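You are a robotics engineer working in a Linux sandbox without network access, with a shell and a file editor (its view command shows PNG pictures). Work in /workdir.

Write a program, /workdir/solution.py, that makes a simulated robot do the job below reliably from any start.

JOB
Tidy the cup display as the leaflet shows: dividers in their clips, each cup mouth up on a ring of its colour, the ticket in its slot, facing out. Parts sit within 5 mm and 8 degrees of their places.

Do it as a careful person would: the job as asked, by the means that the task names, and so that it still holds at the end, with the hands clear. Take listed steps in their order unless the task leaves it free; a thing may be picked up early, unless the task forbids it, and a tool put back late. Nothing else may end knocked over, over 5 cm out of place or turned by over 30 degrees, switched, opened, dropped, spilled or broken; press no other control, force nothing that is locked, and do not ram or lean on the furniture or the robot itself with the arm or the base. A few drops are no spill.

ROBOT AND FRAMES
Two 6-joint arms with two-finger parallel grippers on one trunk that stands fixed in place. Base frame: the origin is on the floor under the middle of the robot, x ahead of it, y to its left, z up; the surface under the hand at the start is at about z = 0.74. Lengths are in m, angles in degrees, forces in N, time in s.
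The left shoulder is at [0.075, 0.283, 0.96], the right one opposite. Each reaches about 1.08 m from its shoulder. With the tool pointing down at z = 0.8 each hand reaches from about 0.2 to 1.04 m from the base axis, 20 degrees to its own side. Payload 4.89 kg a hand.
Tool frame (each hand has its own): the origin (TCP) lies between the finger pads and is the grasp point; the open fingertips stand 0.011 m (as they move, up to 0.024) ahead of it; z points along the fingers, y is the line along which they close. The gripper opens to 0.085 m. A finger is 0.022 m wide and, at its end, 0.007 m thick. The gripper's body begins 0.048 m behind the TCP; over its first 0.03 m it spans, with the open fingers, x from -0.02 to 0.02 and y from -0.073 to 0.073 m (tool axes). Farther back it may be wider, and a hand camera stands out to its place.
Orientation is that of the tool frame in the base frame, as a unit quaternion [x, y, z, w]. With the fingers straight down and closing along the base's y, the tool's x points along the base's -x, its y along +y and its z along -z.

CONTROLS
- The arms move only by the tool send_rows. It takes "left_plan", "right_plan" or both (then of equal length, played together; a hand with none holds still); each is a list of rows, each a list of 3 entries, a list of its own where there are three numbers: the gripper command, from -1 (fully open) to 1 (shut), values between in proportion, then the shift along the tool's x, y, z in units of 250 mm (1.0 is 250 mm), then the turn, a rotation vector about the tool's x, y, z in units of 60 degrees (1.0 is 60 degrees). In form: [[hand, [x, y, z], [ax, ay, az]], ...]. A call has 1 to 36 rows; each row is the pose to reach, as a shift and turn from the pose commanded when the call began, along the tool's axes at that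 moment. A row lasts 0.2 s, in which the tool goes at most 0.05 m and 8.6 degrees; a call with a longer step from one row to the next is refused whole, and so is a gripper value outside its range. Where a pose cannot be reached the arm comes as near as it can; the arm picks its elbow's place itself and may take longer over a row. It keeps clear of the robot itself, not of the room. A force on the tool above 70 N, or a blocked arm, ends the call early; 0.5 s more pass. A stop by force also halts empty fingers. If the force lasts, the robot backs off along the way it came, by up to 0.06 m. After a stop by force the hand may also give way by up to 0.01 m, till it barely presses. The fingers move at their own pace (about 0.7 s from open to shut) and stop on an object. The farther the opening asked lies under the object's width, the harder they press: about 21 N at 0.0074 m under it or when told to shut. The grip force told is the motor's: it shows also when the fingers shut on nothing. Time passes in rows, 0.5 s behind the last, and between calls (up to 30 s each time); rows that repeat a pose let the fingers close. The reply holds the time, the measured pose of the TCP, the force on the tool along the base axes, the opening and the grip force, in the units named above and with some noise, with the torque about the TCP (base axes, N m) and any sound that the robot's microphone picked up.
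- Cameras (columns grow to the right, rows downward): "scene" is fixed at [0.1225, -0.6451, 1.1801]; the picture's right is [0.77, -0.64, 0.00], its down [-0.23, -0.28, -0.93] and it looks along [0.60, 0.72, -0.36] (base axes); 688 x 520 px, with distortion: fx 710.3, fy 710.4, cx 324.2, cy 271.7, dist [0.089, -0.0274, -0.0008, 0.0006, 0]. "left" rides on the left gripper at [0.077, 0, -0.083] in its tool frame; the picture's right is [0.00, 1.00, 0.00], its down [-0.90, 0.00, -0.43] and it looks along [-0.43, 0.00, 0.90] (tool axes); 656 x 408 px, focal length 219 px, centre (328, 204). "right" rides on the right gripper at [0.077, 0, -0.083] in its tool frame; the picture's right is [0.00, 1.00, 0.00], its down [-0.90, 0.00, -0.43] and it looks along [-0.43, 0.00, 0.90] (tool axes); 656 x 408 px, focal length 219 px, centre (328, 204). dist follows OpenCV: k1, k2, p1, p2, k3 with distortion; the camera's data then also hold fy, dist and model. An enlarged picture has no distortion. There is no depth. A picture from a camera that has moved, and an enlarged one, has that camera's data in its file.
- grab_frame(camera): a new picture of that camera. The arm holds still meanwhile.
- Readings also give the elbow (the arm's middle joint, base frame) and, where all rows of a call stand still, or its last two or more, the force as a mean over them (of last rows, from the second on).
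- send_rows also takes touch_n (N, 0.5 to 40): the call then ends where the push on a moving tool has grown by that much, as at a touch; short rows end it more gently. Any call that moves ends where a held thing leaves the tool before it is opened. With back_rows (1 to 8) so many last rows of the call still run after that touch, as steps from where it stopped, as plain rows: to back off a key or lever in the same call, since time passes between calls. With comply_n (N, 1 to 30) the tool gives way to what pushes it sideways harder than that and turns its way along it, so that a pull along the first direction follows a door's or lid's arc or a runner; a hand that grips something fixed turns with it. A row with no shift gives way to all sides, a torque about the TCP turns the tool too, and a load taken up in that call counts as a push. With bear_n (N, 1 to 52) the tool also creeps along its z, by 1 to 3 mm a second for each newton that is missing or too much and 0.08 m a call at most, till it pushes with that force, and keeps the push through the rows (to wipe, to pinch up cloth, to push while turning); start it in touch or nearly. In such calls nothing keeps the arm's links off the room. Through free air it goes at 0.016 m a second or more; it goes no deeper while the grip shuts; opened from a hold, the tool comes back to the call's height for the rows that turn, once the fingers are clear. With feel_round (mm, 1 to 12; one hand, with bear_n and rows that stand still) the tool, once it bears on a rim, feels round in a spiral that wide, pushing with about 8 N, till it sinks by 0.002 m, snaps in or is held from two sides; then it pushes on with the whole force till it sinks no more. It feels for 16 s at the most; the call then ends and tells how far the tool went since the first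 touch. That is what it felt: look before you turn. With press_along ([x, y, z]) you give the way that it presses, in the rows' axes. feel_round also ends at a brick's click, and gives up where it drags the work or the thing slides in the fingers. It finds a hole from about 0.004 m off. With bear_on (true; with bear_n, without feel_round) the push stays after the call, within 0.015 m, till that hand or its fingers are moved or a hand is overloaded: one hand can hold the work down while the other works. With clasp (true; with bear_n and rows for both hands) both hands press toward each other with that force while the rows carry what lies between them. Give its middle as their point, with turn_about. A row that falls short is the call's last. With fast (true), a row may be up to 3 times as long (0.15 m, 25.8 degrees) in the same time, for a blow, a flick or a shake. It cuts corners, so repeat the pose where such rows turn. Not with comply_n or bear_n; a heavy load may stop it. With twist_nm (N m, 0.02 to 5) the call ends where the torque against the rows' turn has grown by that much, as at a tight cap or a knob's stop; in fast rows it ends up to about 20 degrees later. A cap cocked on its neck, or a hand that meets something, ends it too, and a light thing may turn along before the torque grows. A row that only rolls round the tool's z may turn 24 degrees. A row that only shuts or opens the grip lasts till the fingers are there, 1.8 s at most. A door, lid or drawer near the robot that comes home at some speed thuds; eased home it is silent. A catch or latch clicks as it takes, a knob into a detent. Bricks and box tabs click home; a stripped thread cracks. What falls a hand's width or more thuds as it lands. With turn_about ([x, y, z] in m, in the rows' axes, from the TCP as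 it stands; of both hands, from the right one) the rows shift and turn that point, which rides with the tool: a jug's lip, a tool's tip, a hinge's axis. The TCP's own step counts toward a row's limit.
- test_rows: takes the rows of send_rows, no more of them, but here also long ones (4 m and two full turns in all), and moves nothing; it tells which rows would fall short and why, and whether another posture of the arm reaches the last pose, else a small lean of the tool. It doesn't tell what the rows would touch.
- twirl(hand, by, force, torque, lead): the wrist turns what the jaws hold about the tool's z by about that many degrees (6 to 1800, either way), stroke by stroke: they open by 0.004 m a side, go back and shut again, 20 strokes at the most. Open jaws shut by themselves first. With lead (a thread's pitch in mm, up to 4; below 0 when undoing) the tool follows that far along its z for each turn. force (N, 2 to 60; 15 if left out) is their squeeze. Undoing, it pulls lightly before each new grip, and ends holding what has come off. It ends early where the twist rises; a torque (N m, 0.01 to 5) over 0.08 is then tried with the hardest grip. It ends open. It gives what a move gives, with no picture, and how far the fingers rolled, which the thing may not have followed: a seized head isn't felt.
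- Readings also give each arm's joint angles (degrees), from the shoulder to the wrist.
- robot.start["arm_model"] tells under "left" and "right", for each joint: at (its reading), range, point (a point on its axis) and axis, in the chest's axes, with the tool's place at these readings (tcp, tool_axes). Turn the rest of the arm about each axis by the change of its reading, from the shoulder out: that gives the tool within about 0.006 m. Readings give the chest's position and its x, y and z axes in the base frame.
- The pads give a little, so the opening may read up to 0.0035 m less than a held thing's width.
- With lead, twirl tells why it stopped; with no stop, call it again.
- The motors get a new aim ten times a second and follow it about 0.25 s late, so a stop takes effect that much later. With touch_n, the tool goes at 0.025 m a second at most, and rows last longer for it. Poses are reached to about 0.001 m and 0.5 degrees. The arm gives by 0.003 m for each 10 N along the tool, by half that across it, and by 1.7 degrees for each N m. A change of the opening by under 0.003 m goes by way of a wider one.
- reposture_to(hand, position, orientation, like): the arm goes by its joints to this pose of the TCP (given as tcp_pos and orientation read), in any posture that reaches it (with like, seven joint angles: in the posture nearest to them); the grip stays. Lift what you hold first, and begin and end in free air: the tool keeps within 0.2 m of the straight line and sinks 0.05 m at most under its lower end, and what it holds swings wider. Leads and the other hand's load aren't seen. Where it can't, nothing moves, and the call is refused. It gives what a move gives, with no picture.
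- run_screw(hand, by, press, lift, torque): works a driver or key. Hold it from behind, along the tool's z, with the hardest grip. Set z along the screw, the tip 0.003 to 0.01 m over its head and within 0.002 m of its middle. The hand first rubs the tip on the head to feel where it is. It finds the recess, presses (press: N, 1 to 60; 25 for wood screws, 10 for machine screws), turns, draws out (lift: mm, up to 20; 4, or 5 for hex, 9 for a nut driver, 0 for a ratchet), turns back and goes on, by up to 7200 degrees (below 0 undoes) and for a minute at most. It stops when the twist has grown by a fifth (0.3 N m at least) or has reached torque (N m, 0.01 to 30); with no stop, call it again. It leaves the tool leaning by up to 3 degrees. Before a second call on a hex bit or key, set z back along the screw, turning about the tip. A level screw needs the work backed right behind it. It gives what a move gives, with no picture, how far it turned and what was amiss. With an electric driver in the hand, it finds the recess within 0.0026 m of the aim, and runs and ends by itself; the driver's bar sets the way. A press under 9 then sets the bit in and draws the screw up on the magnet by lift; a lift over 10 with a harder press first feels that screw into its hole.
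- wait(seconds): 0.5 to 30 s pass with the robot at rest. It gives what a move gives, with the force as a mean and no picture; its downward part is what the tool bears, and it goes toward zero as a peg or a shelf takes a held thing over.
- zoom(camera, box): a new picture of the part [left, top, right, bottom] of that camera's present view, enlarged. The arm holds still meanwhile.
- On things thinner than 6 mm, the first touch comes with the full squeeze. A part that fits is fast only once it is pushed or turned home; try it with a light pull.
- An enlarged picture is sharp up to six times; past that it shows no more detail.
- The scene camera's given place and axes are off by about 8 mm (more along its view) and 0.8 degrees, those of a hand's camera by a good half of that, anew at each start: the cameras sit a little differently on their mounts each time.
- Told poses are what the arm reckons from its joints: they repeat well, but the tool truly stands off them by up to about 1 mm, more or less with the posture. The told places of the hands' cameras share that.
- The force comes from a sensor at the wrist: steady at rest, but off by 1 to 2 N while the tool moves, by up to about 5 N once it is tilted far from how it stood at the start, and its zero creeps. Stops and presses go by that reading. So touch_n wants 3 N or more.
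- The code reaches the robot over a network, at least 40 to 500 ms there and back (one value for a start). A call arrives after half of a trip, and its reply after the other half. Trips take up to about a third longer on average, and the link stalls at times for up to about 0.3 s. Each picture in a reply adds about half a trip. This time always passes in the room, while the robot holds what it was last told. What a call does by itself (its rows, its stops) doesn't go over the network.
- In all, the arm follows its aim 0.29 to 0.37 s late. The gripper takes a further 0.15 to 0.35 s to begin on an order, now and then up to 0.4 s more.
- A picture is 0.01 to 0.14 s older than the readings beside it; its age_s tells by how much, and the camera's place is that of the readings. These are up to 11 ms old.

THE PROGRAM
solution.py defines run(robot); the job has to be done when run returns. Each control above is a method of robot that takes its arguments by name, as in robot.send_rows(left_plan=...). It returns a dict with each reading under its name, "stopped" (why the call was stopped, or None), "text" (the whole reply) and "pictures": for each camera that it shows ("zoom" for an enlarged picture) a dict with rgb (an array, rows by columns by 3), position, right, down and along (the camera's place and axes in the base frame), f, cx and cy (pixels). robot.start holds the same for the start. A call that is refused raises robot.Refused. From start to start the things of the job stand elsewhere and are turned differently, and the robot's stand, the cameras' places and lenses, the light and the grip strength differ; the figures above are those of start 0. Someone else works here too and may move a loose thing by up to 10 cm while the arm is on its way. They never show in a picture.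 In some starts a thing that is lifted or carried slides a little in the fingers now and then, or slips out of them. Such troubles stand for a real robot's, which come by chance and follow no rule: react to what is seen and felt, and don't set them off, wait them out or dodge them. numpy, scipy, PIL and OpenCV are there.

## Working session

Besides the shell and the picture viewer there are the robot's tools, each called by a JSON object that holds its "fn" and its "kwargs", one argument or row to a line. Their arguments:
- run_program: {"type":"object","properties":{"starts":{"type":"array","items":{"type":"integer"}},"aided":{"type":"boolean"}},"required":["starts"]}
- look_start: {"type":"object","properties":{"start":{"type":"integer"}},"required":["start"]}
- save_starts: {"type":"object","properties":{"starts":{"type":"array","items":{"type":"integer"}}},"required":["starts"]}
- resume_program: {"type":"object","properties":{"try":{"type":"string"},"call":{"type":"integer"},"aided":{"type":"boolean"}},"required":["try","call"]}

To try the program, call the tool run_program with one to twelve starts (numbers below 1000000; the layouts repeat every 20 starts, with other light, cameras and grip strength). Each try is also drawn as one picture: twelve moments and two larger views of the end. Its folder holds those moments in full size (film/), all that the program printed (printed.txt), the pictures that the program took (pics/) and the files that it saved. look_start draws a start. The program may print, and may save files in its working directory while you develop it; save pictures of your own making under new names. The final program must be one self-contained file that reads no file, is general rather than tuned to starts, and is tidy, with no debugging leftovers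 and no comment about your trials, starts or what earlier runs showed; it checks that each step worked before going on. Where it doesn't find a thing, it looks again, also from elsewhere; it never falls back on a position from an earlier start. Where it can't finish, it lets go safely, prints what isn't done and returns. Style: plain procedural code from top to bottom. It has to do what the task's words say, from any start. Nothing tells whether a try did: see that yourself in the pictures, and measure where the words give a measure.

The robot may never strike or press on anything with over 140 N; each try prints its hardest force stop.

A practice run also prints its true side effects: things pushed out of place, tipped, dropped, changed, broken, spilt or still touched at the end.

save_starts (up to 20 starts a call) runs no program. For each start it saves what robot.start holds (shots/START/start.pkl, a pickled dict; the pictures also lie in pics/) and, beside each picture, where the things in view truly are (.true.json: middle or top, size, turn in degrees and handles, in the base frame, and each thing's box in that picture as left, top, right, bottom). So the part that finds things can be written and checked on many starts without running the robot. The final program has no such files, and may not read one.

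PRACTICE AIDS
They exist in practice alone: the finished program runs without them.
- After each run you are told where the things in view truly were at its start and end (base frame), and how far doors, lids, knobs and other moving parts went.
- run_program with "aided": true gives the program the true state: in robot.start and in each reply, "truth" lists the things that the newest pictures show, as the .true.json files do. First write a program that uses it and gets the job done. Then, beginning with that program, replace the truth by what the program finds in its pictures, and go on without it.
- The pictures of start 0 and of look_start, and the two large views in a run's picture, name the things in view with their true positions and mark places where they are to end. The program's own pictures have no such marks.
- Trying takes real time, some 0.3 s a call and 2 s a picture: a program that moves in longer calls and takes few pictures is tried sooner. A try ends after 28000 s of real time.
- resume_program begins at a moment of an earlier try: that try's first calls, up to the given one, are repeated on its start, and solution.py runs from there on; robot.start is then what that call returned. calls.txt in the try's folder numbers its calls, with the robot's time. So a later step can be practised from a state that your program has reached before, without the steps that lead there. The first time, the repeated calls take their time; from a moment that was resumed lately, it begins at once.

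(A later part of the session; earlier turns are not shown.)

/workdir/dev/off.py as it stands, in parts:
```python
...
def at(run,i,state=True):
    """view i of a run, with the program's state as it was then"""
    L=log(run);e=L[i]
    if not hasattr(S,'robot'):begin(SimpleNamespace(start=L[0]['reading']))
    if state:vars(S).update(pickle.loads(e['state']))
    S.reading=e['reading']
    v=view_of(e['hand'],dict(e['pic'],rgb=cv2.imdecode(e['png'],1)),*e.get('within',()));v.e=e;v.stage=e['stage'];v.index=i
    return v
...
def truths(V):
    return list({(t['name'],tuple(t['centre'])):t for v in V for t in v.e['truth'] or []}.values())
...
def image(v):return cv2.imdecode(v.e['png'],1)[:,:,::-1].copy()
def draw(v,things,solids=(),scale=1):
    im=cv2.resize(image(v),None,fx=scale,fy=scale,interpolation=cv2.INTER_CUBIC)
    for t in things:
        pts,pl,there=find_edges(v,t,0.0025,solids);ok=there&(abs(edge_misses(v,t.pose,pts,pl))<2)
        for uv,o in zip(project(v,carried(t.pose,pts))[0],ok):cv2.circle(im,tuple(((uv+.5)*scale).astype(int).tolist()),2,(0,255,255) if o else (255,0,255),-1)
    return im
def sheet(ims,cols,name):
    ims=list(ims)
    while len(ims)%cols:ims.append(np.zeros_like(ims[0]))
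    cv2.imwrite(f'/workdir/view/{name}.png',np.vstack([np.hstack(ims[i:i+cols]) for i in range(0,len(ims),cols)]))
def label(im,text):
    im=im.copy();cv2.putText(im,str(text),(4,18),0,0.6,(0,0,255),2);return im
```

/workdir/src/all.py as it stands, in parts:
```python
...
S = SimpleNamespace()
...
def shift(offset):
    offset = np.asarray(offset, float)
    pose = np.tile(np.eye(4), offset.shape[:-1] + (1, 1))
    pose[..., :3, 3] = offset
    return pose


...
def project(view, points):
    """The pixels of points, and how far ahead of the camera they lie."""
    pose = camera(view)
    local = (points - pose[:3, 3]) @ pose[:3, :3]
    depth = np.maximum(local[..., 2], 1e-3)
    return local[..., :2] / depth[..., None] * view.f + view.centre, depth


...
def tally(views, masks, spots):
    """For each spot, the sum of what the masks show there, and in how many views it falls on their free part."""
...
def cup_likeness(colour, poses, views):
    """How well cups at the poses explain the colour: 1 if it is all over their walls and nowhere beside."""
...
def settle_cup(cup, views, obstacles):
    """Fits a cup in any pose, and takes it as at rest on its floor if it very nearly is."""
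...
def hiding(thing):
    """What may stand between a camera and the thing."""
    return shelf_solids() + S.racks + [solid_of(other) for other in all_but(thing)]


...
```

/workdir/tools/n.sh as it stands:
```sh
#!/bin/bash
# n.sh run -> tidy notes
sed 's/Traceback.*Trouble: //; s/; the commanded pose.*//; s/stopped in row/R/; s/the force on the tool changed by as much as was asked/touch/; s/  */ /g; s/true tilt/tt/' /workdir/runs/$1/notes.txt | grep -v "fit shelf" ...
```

```bash
cd /workdir && cat dev/off.py; cat dev/inject.py dev/inject_cfg.py dev/wrap.py dev/spies.py dev/resume.py dev/run_full.py; ls runs | tail -30
```

```text
import sys,pickle,json,time,glob
sys.path.insert(0,'/workdir/src')
import all as A
from all import *
np.set_printoptions(precision=3,suppress=True,linewidth=190)
_L={}
def log(run):
    if run not in _L:
        f=open(f'/workdir/runs/{run}/log.pkl','rb');L=[]
        try:
            while True:L.append(pickle.load(f))
        except EOFError:pass
        _L[run]=L[0] if isinstance(L[0],list) else L
    return _L[run]
def at(run,i,state=True):
    """view i of a run, with the program's state as it was then"""
    L=log(run);e=L[i]
    if not hasattr(S,'robot'):begin(SimpleNamespace(start=L[0]['reading']))
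    if state:vars(S).update(pickle.loads(e['state']))
    S.reading=e['reading']
    v=view_of(e['hand'],dict(e['pic'],rgb=cv2.imdecode(e['png'],1)),*e.get('within',()));v.e=e;v.stage=e['stage'];v.index=i
    return v
def load(run,upto=None,mounts=False):
    L=log(run)[:upto]
    begin(SimpleNamespace(start=L[0]['reading']));V=[]
    for e in L:
        S.reading=e['reading'];v=view_of(e['hand'],dict(e['pic'],rgb=cv2.imdecode(e['png'],1)));v.e=e;v.stage=e['stage'];V.append(v)
    if mounts:S.mount=L[-1]['mount']
    return V
def truths(V):
    return list({(t['name'],tuple(t['centre'])):t for v in V for t in v.e['truth'] or []}.values())
def calibrated(run):
    V=load(run);near=[v for v in V if v.stage=='shelf']
    S.shelf=next(s for s in map(search_shelf,near) if s);calibrate(near);face_shelf(near)
    return [v for v in V if v.stage]
def image(v):return cv2.imdecode(v.e['png'],1)[:,:,::-1].copy()
def draw(v,things,solids=(),scale=1):
    im=cv2.resize(image(v),None,fx=scale,fy=scale,interpolation=cv2.INTER_CUBIC)
    for t in things:
        pts,pl,there=find_edges(v,t,0.0025,solids);ok=there&(abs(edge_misses(v,t.pose,pts,pl))<2)
        for uv,o in zip(project(v,carried(t.pose,pts))[0],ok):cv2.circle(im,tuple(((uv+.5)*scale).astype(int).tolist()),2,(0,255,255) if o else (255,0,255),-1)
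    return im
def sheet(ims,cols,name):
    ims=list(ims)
    while len(ims)%cols:ims.append(np.zeros_like(ims[0]))
    cv2.imwrite(f'/workdir/view/{name}.png',np.vstack([np.hstack(ims[i:i+cols]) for i in range(0,len(ims),cols)]))
def label(im,text):
    im=im.copy();cv2.putText(im,str(text),(4,18),0,0.6,(0,0,255),2);return im
_bear, _carry = bear, carry
INJ = SimpleNamespace(rng=None, armed=False, counts={}, want=None)
def carry(plan):
    if INJ.rng is None:
        INJ.rng = r = np.random.default_rng(int(S.robot.start['pictures']['left']['rgb'].astype(int).sum()))
        INJ.want = {'divider': [r.integers(2)] if r.random() < INJECT[0] else [], 'ticket': [0] if r.random() < INJECT[1] else [],
                    'cup': list(r.choice(np.arange(1, 10), INJECT[2], replace=False))}
    kind = plan.thing.kind
    if plan.final:
        n = INJ.counts[kind] = INJ.counts.get(kind, -1) + 1
        INJ.armed = n in INJ.want[kind]
    _carry(plan)
def bear(plan, path, step):
    if INJ.armed and len(path) > 3:
        INJ.armed = False
        k = int(INJ.rng.uniform(0.55 if plan.thing.kind == 'cup' else 0.15, 0.95) * (len(path) - 2))
        _bear(plan, path[:k + 1], step)
        note('## INJECT', name_of(plan.thing), f'{k}/{len(path)}', np.round(plan.thing.pose[:3, 3], 3))
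        S.width[plan.hand] = 0.012
        follow(plan.hand, [path[k], path[k + 1], path[k + 1], path[k + 1]])
        set_fingers(plan.hand, 0)
        path = [tool(plan.hand)]
    return _bear(plan, path, step)
INJECT = (0.6, 0.7, 2)


# ---- dev only
import pickle, time, traceback
np.set_printoptions(precision=4, suppress=True, linewidth=200)
LOG = []
TRUTH = {}
LOGFILE = open('log.pkl', 'wb')
NOTES = open('notes.txt', 'w', buffering=1)
def note(*a):
    print(f"[c{S.robot.calls} v{len(LOG)-1} t{S.reading['time']:.0f}]", *a, file=NOTES)
_view_of = view_of
def view_of(hand, picture, *within):
    LOG.append(None); pickle.dump(dict(hand=hand, pic={k: v for k, v in picture.items() if k != 'rgb'}, png=cv2.imencode('.png', picture['rgb'])[1],
                    reading={k: v for k, v in S.reading.items() if k not in ('pictures', 'arm_model', 'truth', 'text')},
                    truth=TRUTH.get('last'), mount=dict(S.mount), stage=getattr(S, "stage", ""), within=within,
                    state=pickle.dumps({k: v for k, v in vars(S).items() if k not in ('robot', 'reading')}), call=getattr(S.robot, 'calls', 0)), LOGFILE); LOGFILE.flush()
    v = _view_of(hand, picture, *within); v.index = len(LOG) - 1
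    return v
def _things(r):
    t = r.get('truth')
    return t['things'] if isinstance(t, dict) else t
class Spy:
    def __init__(self, robot):
        self.robot, self.start, self.Refused, self.calls = robot, robot.start, robot.Refused, 0
        TRUTH['last'] = _things(robot.start)
    def __getattr__(self, name):
        def call(**kw):
            r = getattr(self.robot, name)(**kw); self.calls += 1
            if r.get('truth') and name == 'grab_frame': TRUTH['last'] = _things(r)
            if name != 'grab_frame':
                extra = [l for l in r['text'].split('\n') if l and not l.startswith(('time:', 'left_', 'right_', 'chest', 'left joints', 'right joints', 'truth'))]
                if extra or r['stopped']: note("   !!", r['stopped'], [e[:160] for e in extra])
            return r
        return call
def dump():
    LOGFILE.close()
def vs_truth(thing, pose=None):
    pose = thing.pose if pose is None else pose
    key = {'cup': getattr(thing, 'colour', '') + ' paper cup', 'divider': 'shelf divider', 'ticket': 'cup price ticket'}[thing.kind]
    ts = [t for t in TRUTH.get('last') or [] if t['name'] == key]
    own = f"at {np.round(pose[:3,3]*1000,1)} tilt {tilt(pose):.1f}"
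    if not ts: return own
    t = min(ts, key=lambda t: length(np.array(t['centre']) - pose[:3, 3]))
    return own + f" | err {np.round((pose[:3,3]-t['centre'])*1000,1)} true tilt {t['tilt']} yaw {t['yaw']}"
S.stage = ''
def _spy(name, before=None, after=None):
    f = globals()[name]
    def g(*a, **k):
        S.stage = name
        if before: before(*a, **k)
        r = f(*a, **k)
        if after: after(r, *a, **k)
        return r
    globals()[name] = g
_spy('take', lambda p: note('== TAKE', name_of(p.thing), p.hand, f"lean {tilt(p.grip.pose @ TOOL_DOWN):.0f} final {int(p.final)} goal {np.round(p.goal[:3,3],3)} tilt {tilt(p.goal):.0f} score {p.score:.1f}", vs_truth(p.thing)),
     lambda r, p: note('   gripped', opening(p.hand), squeeze(p.hand), 'under', round((p.grip.span - S.width[p.hand]) * 1000, 1)))
_spy('see_held_plate', None, lambda r, p, *a: note('   held', a, opening(p.hand), squeeze(p.hand), vs_truth(p.thing)))
_spy('let_go', lambda p: note('   letgo', opening(p.hand), squeeze(p.hand), wrist_force(p.hand), np.round(((tool(p.hand) @ inverse(p.hold))[:3,3]-p.goal[:3,3])*1000,1)))
_spy('set_down_cup', None, lambda r, p: note('   done', vs_truth(p.thing), np.round((p.thing.pose[:3,3]-p.goal[:3,3])*1000,1)))
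_spy('set_in_plate', None, lambda r, p: note('   done', vs_truth(p.thing), np.round((inverse(p.goal) @ p.thing.pose)[:3,3]*1000,1)))
_spy('take_stock', None, lambda r, v: note('STOCK', r, len(S.things), [(name_of(t), np.round(t.pose[:3,3],3).tolist(), round(float(tilt(t.pose)))) for t in S.things]))
_spy('calibrate', None, lambda r, v: note('calib', r, S.shelf.pose[:3,3], heading(S.shelf.pose[:3,0])))
_spy('get_clear', lambda: note('TROUBLE', traceback.format_exc(limit=-2)[-500:].replace('\n', ' | ')))
_spy('shelf_views'); _spy('table_views'); _spy('study'); _spy('inspect_shelf'); _spy('carry')
_fit = fit
def fit(thing, views, *a, **k):
    r = _fit(thing, views, *a, **k)
    if len(views) <= 2 and S.stage not in ('take_stock', 'shelf_views') and (thing.kind != 'cup' or np.any(a[0])) and hasattr(S.robot, 'calls'):
        note(f"      fit {thing.kind} seen {r.seen:.2f}/{r.expected} moved {np.round((r.pose[:3,3]-thing.pose[:3,3])*1000,1)} {length(rotation_of(inverse(thing.pose) @ r.pose)):.1f}")
    return r
def _hold(p): return f"hold {np.round(p.hold[:3,3]*1000,1)} lean {tilt(p.hold @ TOOL_DOWN):.0f}"
_spy('pick_up', lambda p: note('== PICKUP', p.thing.kind, p.hand, 'slant', p.grip.slant, 'open', round(p.grip.open, 4), 'shut', p.grip.shut, np.round(p.grip.hold[:3,3]*1000), f"toollean {tilt(p.thing.pose @ p.hold @ TOOL_DOWN):.0f} score {p.score:.1f}", 'prop', p.prop and np.round(p.prop.hold[:3,3]*1000), vs_truth(p.thing)),
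     lambda r, p: note('   lifted', opening(p.hand), squeeze(p.hand), wrist_force(p.hand)))
_spy('reach_in', None, lambda r, p, *a: note('   reached', p.hand, np.round((inverse(p.thing.pose @ p.hold) @ tool(p.hand))[:3,3]*1000,1), wrist_force(p.hand), vs_truth(p.thing)))
_spy('prop_up', None, lambda r, p, a: note('   propped', opening(p.hand), squeeze(p.hand), wrist_force(p.hand)))
_spy('study_held', None, lambda r, p: note('   studied', _hold(p), vs_truth(p.thing)))
_spy('hand_over', None, lambda r, p, g: note('   handed', r.hand, _hold(r), opening(r.hand), squeeze(r.hand), wrist_force(r.hand)))
_spy('back_off', lambda p: note('   back_off', p.hand, opening(p.hand), squeeze(p.hand), wrist_force(p.hand), '| other', opening(OTHER[p.hand]), squeeze(OTHER[p.hand]), wrist_force(OTHER[p.hand])))
_spy('read_print', None, lambda r, p, *a: note('   read', p.read))
def restore(robot, run, call):
    f = open(f'/workdir/runs/{run}/log.pkl', 'rb'); best = None
    try:
        while True:
            e = pickle.load(f)
            if e['call'] <= call: best = e
    except EOFError: pass
    begin(Spy(robot)); vars(S).update(pickle.loads(best['state']))
    S.reading = dict(best['reading'], **{k: v for k, v in robot.start.items() if k != 'pictures'})
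    return best
def truth_of(name, near):
    return min((t for t in TRUTH['last'] if name in t['name']), key=lambda t: length(np.array(t['centre']) - near))
_run = run
def end_check():
    T = TRUTH.get('last')
    if not T: return
    sh = [t for t in T if t['name'] == 'cup display shelf']
    if not sh: return
    yaw = sh[0]['yaw'] + 90; own = heading(S.shelf.pose[:3, 0])
    if abs(wrapped(own - yaw)) < 0.7: yaw = own
    F = shift([*sh[0]['centre'][:2], 0.752]) @ about('z', yaw) @ shift([0.0087, 0, 0])
    out = []
    for step in places():
        for p in step:
            key = {'cup': getattr(p, 'colour', '') + ' paper cup', 'divider': 'shelf divider', 'ticket': 'cup price ticket'}[p.kind]
            ts = [t for t in T if t['name'] == key]
            g = (F @ p.spot)[:3, 3]
            if not ts: out.append('?'); continue
            t = min(ts, key=lambda t: length(np.array(t['centre']) - g))
            out.append(f"{length(np.array(t['centre']) - g) * 1000:.1f}" + (f"/{t['tilt']}" if t['tilt'] else '') + (f"y{wrapped(t['yaw'] - yaw - 90):.0f}" if p.kind == 'ticket' else ''))
    print('END', ' '.join(out))
def run(robot):
    t0 = time.time()
    try:
        _run(Spy(robot))
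        end_check()
    except Exception:
        traceback.print_exc()
    import resource
    print('sim', S.reading['time'], 'real', round(time.time() - t0), 'calls', S.robot.calls, 'views', len(LOG), 'MB', resource.getrusage(resource.RUSAGE_SELF).ru_maxrss // 1024)
    dump()
026_start9
027_start51
027_start52
027_start54
027_start56
027_start57
028_start9
029_start1
030_start1
031_start1
032_start100
032_start102
032_start104
032_start107
032_start110
032_start119
033_start119
034_start121
034_start123
034_start130
034_start133
034_start135
034_start138
035_start121
036_start121
037_start121
038_start121
039_start121
040_start121
041_start121
```

```bash
cd /workdir && cat > dev/t30.py <<'E'
from off import *
run='034_start123'
ims=[]
for i in (102,105,110,112,117,146,149,152):
    v=at(run,i); ims.append(label(image(v),i))
sheet(ims,2,'a')
for i in (111,121,154,164):
    v=at(run,i)
    print(i,[(t['name'],np.round(t['centre'],3).tolist(),t['tilt']) for t in truths([at(run,k) for k in range(i-9,i+1)]) if 'cup' in t['name'] and 'paper' in t['name']])
E
cd dev && python3 t30.py; grep STOCK ../runs/034_start123/notes.txt | sed -n '2,5p'
```

```text
111 [('blue paper cup', [0.621, -0.099, 0.783], 0), ('orange paper cup', [0.685, -0.031, 0.783], 0), ('green paper cup', [0.682, 0.037, 0.783], 0), ('blue paper cup', [0.614, 0.297, 0.765], 83), ('orange paper cup', [0.605, 0.037, 0.832], 36), ('green paper cup', [0.613, 0.035, 0.783], 0), ('green paper cup', [0.553, -0.252, 0.765], 83), ('blue paper cup', [0.687, -0.097, 0.783], 0), ('orange paper cup', [0.754, -0.227, 0.765], 83)]
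121 [('blue paper cup', [0.621, -0.099, 0.783], 0), ('orange paper cup', [0.685, -0.031, 0.783], 0), ('green paper cup', [0.682, 0.037, 0.783], 0), ('blue paper cup', [0.614, 0.297, 0.765], 83), ('orange paper cup', [0.605, 0.037, 0.832], 36), ('green paper cup', [0.613, 0.035, 0.783], 0), ('green paper cup', [0.553, -0.252, 0.765], 83), ('blue paper cup', [0.687, -0.097, 0.783], 0), ('orange paper cup', [0.754, -0.227, 0.765], 83)]
154 [('blue paper cup', [0.621, -0.099, 0.783], 0), ('orange paper cup', [0.685, -0.031, 0.783], 0), ('green paper cup', [0.682, 0.037, 0.783], 0), ('blue paper cup', [0.425, 0.068, 0.765], 83), ('orange paper cup', [0.614, 0.043, 0.832], 35), ('green paper cup', [0.622, 0.038, 0.783], 0), ('green paper cup', [0.547, 0.03, 0.783], 0), ('blue paper cup', [0.687, -0.097, 0.783], 0), ('orange paper cup', [0.617, -0.034, 0.783], 0)]
164 [('blue paper cup', [0.621, -0.099, 0.783], 0), ('orange paper cup', [0.685, -0.031, 0.783], 0), ('green paper cup', [0.682, 0.037, 0.783], 0), ('blue paper cup', [0.425, 0.068, 0.765], 83), ('orange paper cup', [0.614, 0.043, 0.832], 35), ('green paper cup', [0.622, 0.038, 0.783], 0), ('green paper cup', [0.547, 0.03, 0.783], 0), ('blue paper cup', [0.687, -0.097, 0.783], 0), ('orange paper cup', [0.617, -0.034, 0.783], 0)]
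[c99 v39 t218] STOCK False 11 [('divider', [0.613, 0.077, 0.798], 0), ('ticket', [0.645, -0.39, 0.767], 0), ('green cup', [0.828, 0.274, 0.766], 83), ('green cup', [0.642, 0.16, 0.772], 0), ('orange cup', [0.753, -0.221, 0.766], 83), ('orange cup', [0.735, 0.159, 0.766], 83), ('orange cup', [0.497, 0.39, 0.772], 0), ('blue cup', [0.511, 0.151, 0.766], 83), ('blue cup', [0.614, 0.297, 0.766], 83), ('divider', [0.621, -0.24, 0.804], 88), ('blue cup', [0.664, -0.254, 0.772], 0)]
[c121 v49 t272] STOCK False 11 [('divider', [0.613, 0.077, 0.798], 0), ('ticket', [0.645, -0.389, 0.767], 1), ('green cup', [0.828, 0.274, 0.766], 83), ('green cup', [0.642, 0.16, 0.772], 0), ('orange cup', [0.753, -0.221, 0.766], 83), ('orange cup', [0.735, 0.159, 0.766], 83), ('orange cup', [0.497, 0.39, 0.772], 0), ('blue cup', [0.511, 0.151, 0.766], 83), ('blue cup', [0.614, 0.297, 0.766], 83), ('divider', [0.621, -0.24, 0.804], 88), ('blue cup', [0.664, -0.254, 0.772], 0)]
[c214 v76 t468] STOCK True 12 [('divider', [0.613, 0.076, 0.798], 0), ('ticket', [0.645, -0.39, 0.767], 0), ('green cup', [0.828, 0.274, 0.766], 83), ('green cup', [0.682, 0.037, 0.784], 0), ('orange cup', [0.754, -0.227, 0.766], 83), ('orange cup', [0.735, 0.159, 0.766], 83), ('orange cup', [0.497, 0.39, 0.772], 0), ('blue cup', [0.511, 0.151, 0.766], 83), ('blue cup', [0.614, 0.297, 0.766], 83), ('divider', [0.624, -0.144, 0.798], 0), ('green cup', [0.553, -0.252, 0.766], 83), ('blue cup', [0.672, -0.256, 0.772], 0)]
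[c394 v111 t797] STOCK False 11 [('divider', [0.613, 0.077, 0.797], 0), ('ticket', [0.646, -0.39, 0.767], 0), ('green cup', [0.614, 0.034, 0.784], 0), ('green cup', [0.682, 0.037, 0.784], 0), ('orange cup', [0.754, -0.227, 0.766], 83), ('orange cup', [0.685, -0.031, 0.784], 0), ('blue cup', [0.621, -0.099, 0.784], 0), ('blue cup', [0.614, 0.297, 0.766], 83), ('divider', [0.624, -0.144, 0.797], 0), ('green cup', [0.553, -0.252, 0.766], 83), ('blue cup', [0.687, -0.097, 0.784], 0)]
```

View /workdir/view/a.png

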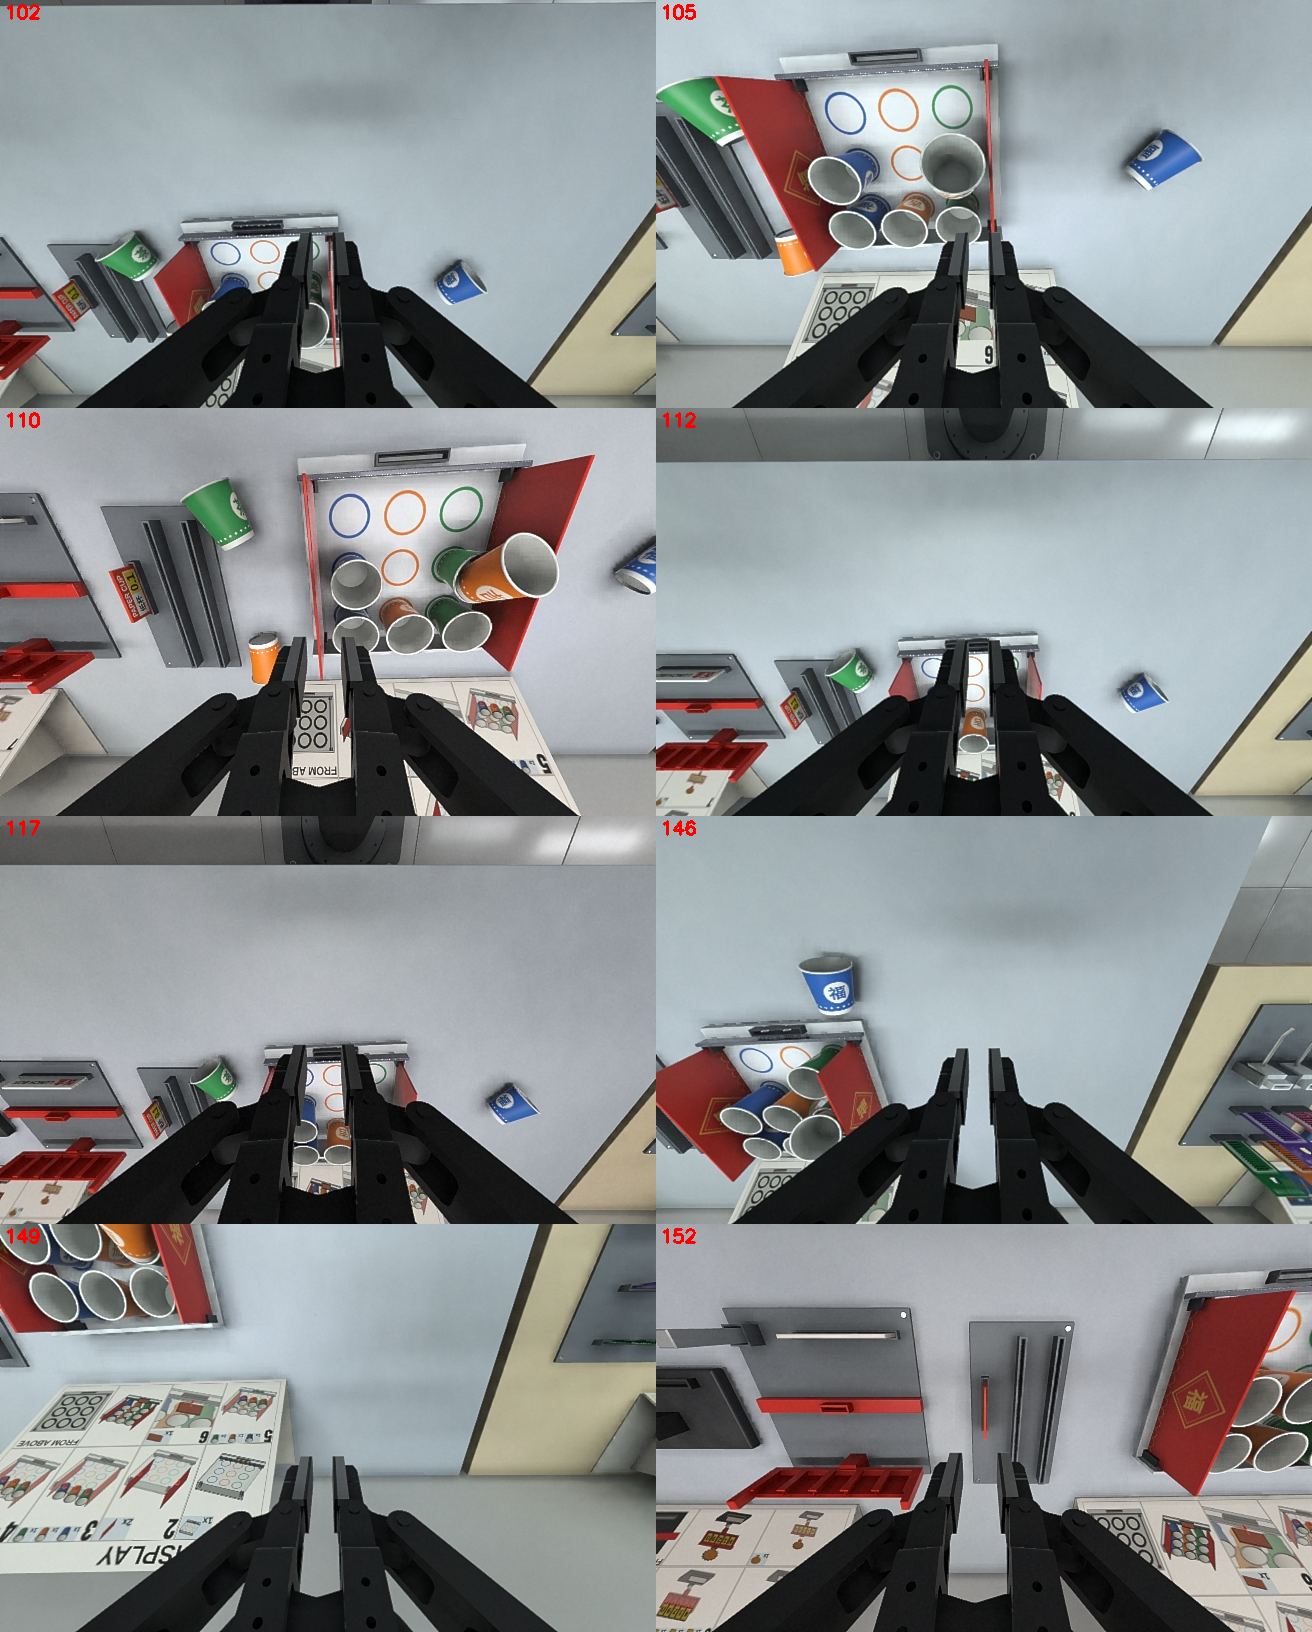

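```bash
cd /workdir && tools/n.sh 034_start133 210 | tail -n 62 | grep -v STOCK; grep STOCK runs/034_start133/notes.txt | tail -n 2
```

```text
[c346 v118 t730] fit cup seen 0.74/90 moved [-0.2 0.8 0. ] 0.0
[c346 v118 t730] done at [664.7 -3.4 783.5] tilt 0.0 | err [-0.3 -0.4 0.5] tt 0 yaw 57.0 [-0.2 0.8 0. ]
[c346 v118 t730] == TAKE blue cup left lean 60 final 0 goal [0.455 0.164 0.771] tilt 0 score -5.2 at [456.1 145.8 765. ] tilt 83.0 | err [-0.9 -0.2 -0. ] tt 83 yaw -101.0
[c348 v119 t736] fit cup seen 0.60/96 moved [0. 0.3 0. ] 0.1
[c364 v120 t757] fit cup seen 0.93/42 moved [-5. 0. 6.1] 7.3
[c364 v120 t757] gripped 0.0527 1.0 under -1.5
[c367 v121 t762] fit cup seen 1.00/44 moved [ 0.7 -0.3 0.6] 0.5
[c369 v121 t765] letgo 0.0527 1.4 [ 2.5 2.2 -1.6] [ 0.5 -0.4 -0. ]
[c372 v122 t768] fit cup seen 1.00/60 moved [ 1. -1.1 0. ] 0.0
[c372 v122 t768] done at [456. 163. 771.5] tilt 0.0 | err [ 0. -0. 0.5] tt 0 yaw -31.0 [ 1. -1.1 0. ]
[c372 v122 t768] == TAKE blue cup left lean 6 final 1 goal [0.598 0.001 0.783] tilt 0 score -0.0 at [456. 163. 771.5] tilt 0.0 | err [ 0. -0. 0.5] tt 0 yaw -31.0
[c374 v123 t772] fit cup seen 0.89/90 moved [-1. 0. 0.] 0.0
[c378 v123 t779] gripped 0.0044 29.5 under 0
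[c381 v124 t784] fit cup seen 0.95/58 moved [-0.3 0.3 1.2] 1.1
[c383 v124 t788] letgo 0.0044 29.5 [1. 0.3 1.7] [0.3 0. 0.6]
[c386 v125 t791] fit cup seen 0.62/90 moved [0.2 0.8 0. ] 0.0
[c386 v125 t791] done at [598.3 1.6 783.5] tilt 0.0 | err [-0.7 0.6 0.5] tt 0 yaw -46.0 [0.2 0.8 0. ]
[c386 v125 t791] == TAKE green cup left lean 67 final 0 goal [0.555 0.314 0.771] tilt 0 score -7.1 at [833. 395.5 765. ] tilt 83.0 | err [-1. -0.5 -0. ] tt 83 yaw -89.0
[c388 v126 t797] fit cup seen 0.69/96 moved [0.5 0.6 0. ] 0.2
[c404 v127 t817] fit cup seen 0.84/44 moved [-2.2 0.3 3.1] 3.2
[c404 v127 t817] gripped 0.0527 0.3 under -1.5
[c407 v128 t822] fit cup seen 0.84/79 moved [0.5 0.4 0.4] 0.5
[c409 v128 t825] letgo 0.0527 0.7 [2. 0.3 0.2] [-0.7 0.4 0.3]
[c412 v129 t828] fit cup seen 1.00/60 moved [-0.6 0.8 0. ] 0.0
[c412 v129 t828] done at [554.4 314.9 771.5] tilt 0.0 | err [ 0.4 -0.1 0.5] tt 0 yaw -90.0 [-0.6 0.8 0. ]
[c412 v129 t828] == TAKE green cup left lean 6 final 1 goal [0.737 0.058 0.783] tilt 0 score -0.0 at [554.4 314.9 771.5] tilt 0.0 | err [ 0.4 -0.1 0.5] tt 0 yaw -90.0
[c414 v130 t832] fit cup seen 0.82/90 moved [-0.8 -0.2 0. ] 0.0
[c418 v130 t839] gripped 0.0048 30.1 under 0
[c421 v131 t843] fit cup seen 0.86/57 moved [-0.4 0.2 1.7] 0.7
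[c423 v131 t847] letgo 0.0048 29.8 [1.3 0.5 0.2] [0.1 0.6 0.8]
[c426 v132 t850] fit cup seen 0.76/90 moved [0.5 0.8 0. ] 0.0
[c426 v132 t850] done at [737.2 58.4 783.5] tilt 0.0 | err [-0.8 0.4 0.5] tt 0 yaw -114.0 [0.5 0.8 0. ]
[c426 v132 t850] == TAKE blue cup right lean 60 final 0 goal [0.43 0.014 0.771] tilt 0 score -5.2 at [432.2 15.7 765. ] tilt 83.0 | err [-0.8 -1.3 -0. ] tt 83 yaw 23.0
[c429 v133 t863] fit cup seen 0.27/96 moved [0.2 0.2 0. ] 4.3
[c429 v133 t863] TROUBLE the blue cup is not where it was | 
[c475 v153 t967] == TAKE blue cup left lean 53 final 0 goal [0.43 0.014 0.771] tilt 0 score -5.8 at [432.3 15.8 765. ] tilt 83.0 | err [-0.7 -1.2 -0. ] tt 83 yaw 23.0
[c478 v154 t988] fit cup seen 0.89/36 moved [0.3 0.3 0. ] 0.2
[c480 v154 t989] !! R 2 (left hand): touch
[c480 v154 t992] TROUBLE a move of the left hand ended early (R 2 (left hand): touch
[c526 v174 t1097] == TAKE blue cup right lean 53 final 0 goal [0.43 0.014 0.771] tilt 0 score -6.1 at [432.3 15.9 765. ] tilt 83.0 | err [-0.7 -1.1 -0. ] tt 83 yaw 23.0
[c529 v175 t1114] fit cup seen 0.21/96 moved [ 0.2 -3.4 0. ] 9.0
[c529 v175 t1114] TROUBLE the blue cup is not where it was | 
[c575 v195 t1217] == TAKE blue cup right lean 67 final 0 goal [0.43 0.014 0.771] tilt 0 score -5.6 at [432.2 15.9 765. ] tilt 83.0 | err [-0.8 -1.1 -0. ] tt 83 yaw 23.0
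[c577 v196 t1234] fit cup seen 0.34/96 moved [0.4 1. 0. ] 0.1
[c577 v196 t1234] TROUBLE the blue cup is not where it was | 
[c623 v216 t1337] == TAKE blue cup right lean 60 final 0 goal [0.43 0.014 0.771] tilt 0 score -5.4 at [432.3 15.8 765. ] tilt 83.0 | err [-0.7 -1.2 -0. ] tt 83 yaw 23.0
[c625 v217 t1352] fit cup seen 0.19/96 moved [-0.2 1. 0. ] 3.6
[c625 v217 t1352] TROUBLE the blue cup is not where it was | 
[c671 v237 t1457] == TAKE blue cup left lean 46 final 0 goal [0.43 0.014 0.771] tilt 0 score -5.7 at [432.2 15.8 765. ] tilt 83.0 | err [-0.8 -1.2 -0. ] tt 83 yaw 23.0
[c674 v238 t1476] fit cup seen 0.89/36 moved [0.3 0.1 0. ] 0.1
[c676 v238 t1477] !! R 2 (left hand): touch
[c676 v238 t1480] TROUBLE NoneType: None | 
[c649 v227 t1403] STOCK False 11 [('divider', [0.559, 0.07, 0.797], 2), ('divider', [0.78, 0.053, 0.797], 0), ('ticket', [0.645, -0.291, 0.766], 0), ('green cup', [0.732, -0.009, 0.783], 0), ('green cup', [0.737, 0.058, 0.783], 0), ('orange cup', [0.742, -0.132, 0.765], 83), ('orange cup', [0.788, 0.285, 0.765], 83), ('orange cup', [0.665, -0.004, 0.783], 0), ('blue cup', [0.598, 0.001, 0.783], 0), ('blue cup', [0.661, 0.401, 0.765], 83), ('blue cup', [0.432, 0.016, 0.765], 83)]
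[c671 v237 t1457] STOCK False 11 [('divider', [0.559, 0.07, 0.797], 2), ('divider', [0.78, 0.053, 0.797], 0), ('ticket', [0.645, -0.291, 0.767], 0), ('green cup', [0.732, -0.009, 0.783], 0), ('green cup', [0.737, 0.058, 0.783], 0), ('orange cup', [0.742, -0.132, 0.765], 83), ('orange cup', [0.788, 0.285, 0.765], 83), ('orange cup', [0.665, -0.004, 0.783], 0), ('blue cup', [0.598, 0.001, 0.783], 0), ('blue cup', [0.661, 0.401, 0.765], 83), ('blue cup', [0.432, 0.016, 0.765], 83)]
```

```bash
cd /workdir && cat > dev/t30.py <<'E'
from off import *
run='034_start133'
ims=[]
for i in (133,154,134,139,144,149):
    v=at(run,i); ims.append(label(draw(v,[t for t in S.things if t.kind=='cup']),i))
sheet(ims,2,'a')
for i in (153,):
    print(i,[(t['name'],np.round(t['centre'],3).tolist(),t['tilt'],t['yaw']) for t in truths([at(run,k) for k in range(i-19,i+1)]) if 'cup' in t['name'] and 'paper' in t['name']])
E
cd dev && python3 t30.py; grep -n "INJECT\|TROUBLE" ../runs/034_start133/notes.txt | cut -c1-90; grep STOCK ../runs/034_start133/notes.txt | cut -c1-40
```

```text
153 [('blue paper cup', [0.599, 0.001, 0.783], 0, -46.0), ('orange paper cup', [0.665, -0.003, 0.783], 0, 57.0), ('green paper cup', [0.732, -0.008, 0.783], 0, -66.0), ('blue paper cup', [0.662, 0.402, 0.765], 83, -161.0), ('orange paper cup', [0.788, 0.286, 0.765], 83, -1.0), ('green paper cup', [0.738, 0.058, 0.783], 0, -114.0), ('green paper cup', [0.464, -0.03, 0.771], 0, -105.0), ('blue paper cup', [0.433, 0.017, 0.765], 83, 23.0), ('orange paper cup', [0.742, -0.131, 0.765], 83, 94.0)]
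71:[c164 v49 t313] ## INJECT green cup 6/14 [ 0.608 -0.02   0.888]
72:[c167 v49 t317] TROUBLE Traceback (most recent call last): |   File "solution.py", line
77:[c215 v70 t433] TROUBLE Traceback (most recent call last): |   File "solution.py", line
91:[c285 v95 t592] TROUBLE Traceback (most recent call last): |   File "solution.py", line
139:[c429 v133 t863] TROUBLE Traceback (most recent call last): |   File "solution.py", li
145:[c480 v154 t992] TROUBLE Traceback (most recent call last): |   File "solution.py", li
150:[c529 v175 t1114] TROUBLE Traceback (most recent call last): |   File "solution.py", l
155:[c577 v196 t1234] TROUBLE Traceback (most recent call last): |   File "solution.py", l
160:[c625 v217 t1352] TROUBLE Traceback (most recent call last): |   File "solution.py", l
166:[c676 v238 t1480] TROUBLE NoneType: None | 
[c42 v21 t85] STOCK True 12 [('divider',
[c191 v59 t366] STOCK False 11 [('divide
[c213 v69 t418] STOCK False 11 [('divide
[c239 v80 t484] STOCK False 11 [('divide
[c261 v90 t540] STOCK False 11 [('divide
[c309 v105 t642] STOCK False 11 [('divid
[c331 v115 t694] STOCK False 11 [('divid
[c453 v143 t914] STOCK False 11 [('divid
[c475 v153 t967] STOCK False 11 [('divid
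[c504 v164 t1043] STOCK False 11 [('divi
[c526 v174 t1097] STOCK False 11 [('divi
[c553 v185 t1164] STOCK False 11 [('divi
[c575 v195 t1217] STOCK False 11 [('divi
[c601 v206 t1284] STOCK False 11 [('divi
[c623 v216 t1337] STOCK False 11 [('divi
[c649 v227 t1403] STOCK False 11 [('divi
[c671 v237 t1457] STOCK False 11 [('divi
```

View /workdir/view/a.png

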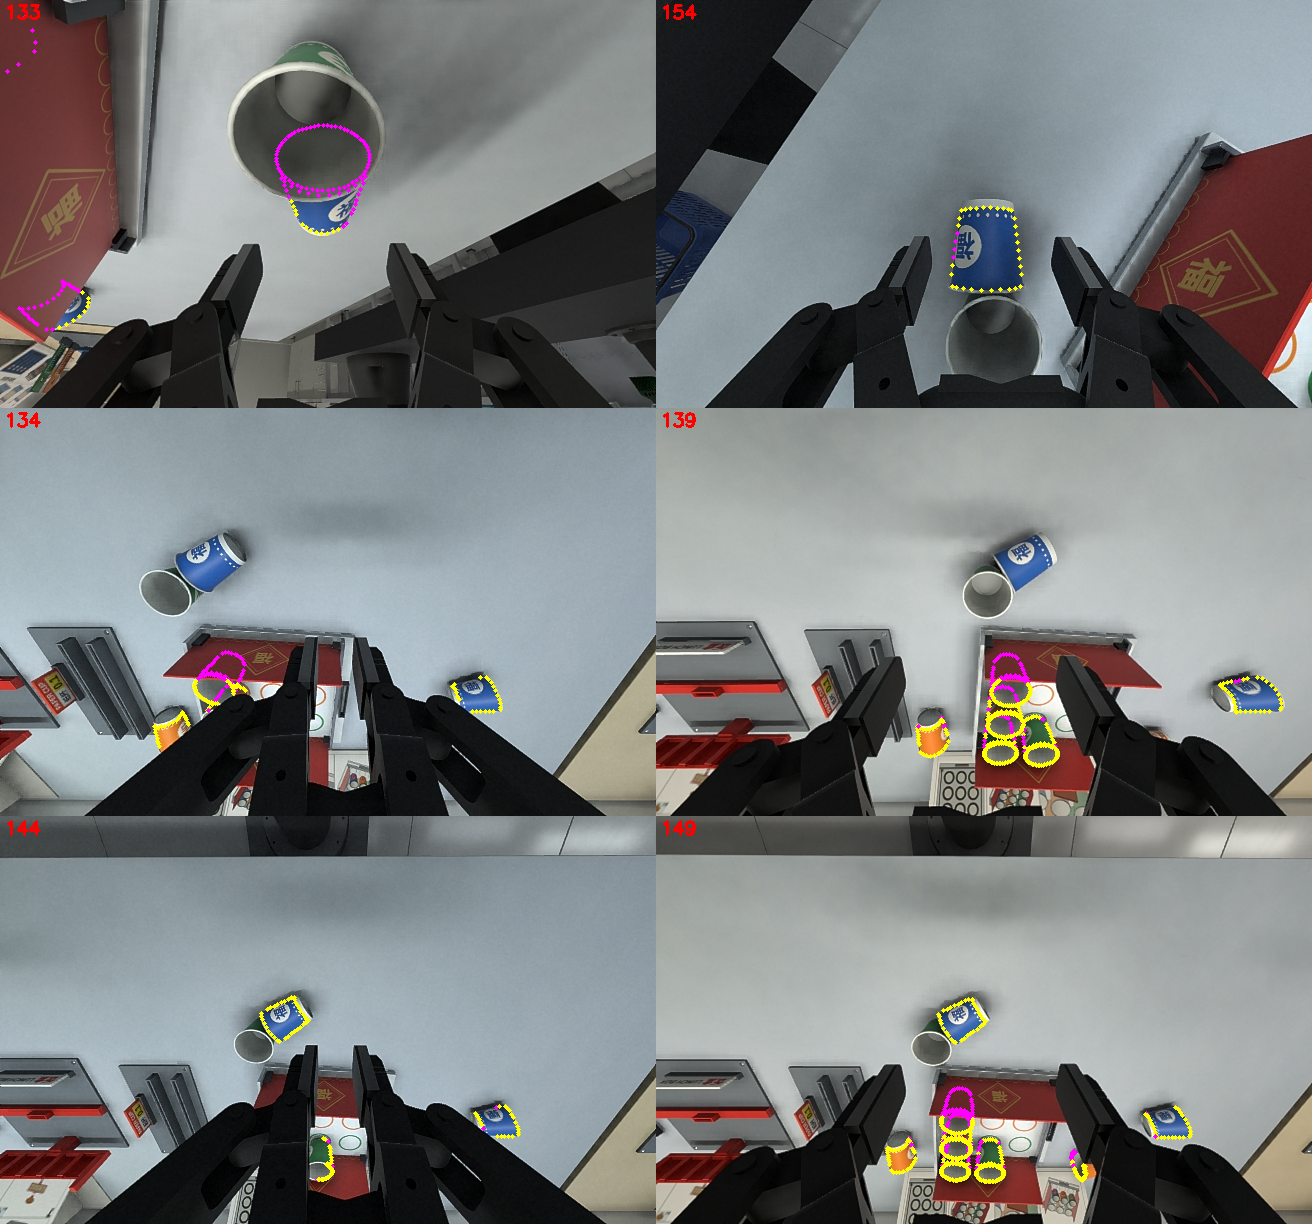

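```bash
cd /workdir && cat > dev/t31.py <<'E'
from off import *
run='034_start133'
for a,b in ((50,59),(50,69),(134,153),(176,195),(197,216)):
    V=[at(run,i) for i in range(a,b+1)]
    pose=shift([0.4635,-0.031,0.7715])
    cup=SimpleNamespace(kind='cup',colour='green',pose=pose)
    spots=np.array([[0.4635,-0.031,0.762]])
    blobs = [cv2.dilate(cv2.erode(view.shows['green'], np.ones((3, 3))), np.ones((9, 9))) for view in V]
    print(a,b,'tally',tally(V,blobs,spots).ravel(),'like',cup_likeness('green',pose[None],V), 'seen', settle_cup(cup,V,hiding(None)).seen)
    print('  ',[round(float(cup_likeness('green',pose[None],[v])[0]),2) for v in V])
ims=[]
for i in (134,139,144,149,135,140):
    v=at(run,i); c=project(v,pose[:3,3])[0].astype(int); x,y=np.clip(c[0],60,596),np.clip(c[1],60,348)
    im=image(v); m=im.copy(); m[v.shows['green']>0]=(0,255,0)
    ims+= [cv2.resize(k[y-60:y+60,x-60:x+60],None,fx=2.5,fy=2.5) for k in (im,m)]
sheet(ims,4,'a')
E
cd dev && python3 t31.py
```

```text
50 59 tally [0. 4.] like [0.] seen 0.0
   [0.0, 0.0, 0.0, 0.0, 0.0, 0.0, 0.0, 0.0, 0.0, 0.0]
50 69 tally [0. 8.] like [0.] seen 0.032716927453769556
   [0.0, 0.0, 0.0, 0.0, 0.0, 0.0, 0.0, 0.0, 0.0, 0.0, 0.0, 0.0, 0.0, 0.0, 0.0, 0.0, 0.0, 0.0, 0.0, 0.0]
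134 153 tally [1. 7.] like [0.19] seen 0.9168110918544194
   [0.16, 0.06, 0.0, 0.0, 0.0, 0.0, 0.32, 0.0, 0.0, 0.0, 0.06, 0.0, 0.0, 0.0, 0.0, 0.06, 0.0, 0.0, 0.0, 0.0]
176 195 tally [2. 8.] like [0.281] seen 0.9256360078277887
   [0.16, 0.16, 0.0, 0.0, 0.0, 0.0, 0.32, 0.0, 0.0, 0.0, 0.06, 0.0, 0.0, 0.0, 0.0, 0.06, 0.0, 0.0, 0.0, 0.23]
197 216 tally [2. 9.] like [0.243] seen 0.8854489164086687
   [0.08, 0.06, 0.0, 0.0, 0.0, 0.0, 0.32, 0.0, 0.0, 0.0, 0.0, 0.0, 0.0, 0.0, 0.0, 0.0, 0.0, 0.36, 0.0, 0.0]
```

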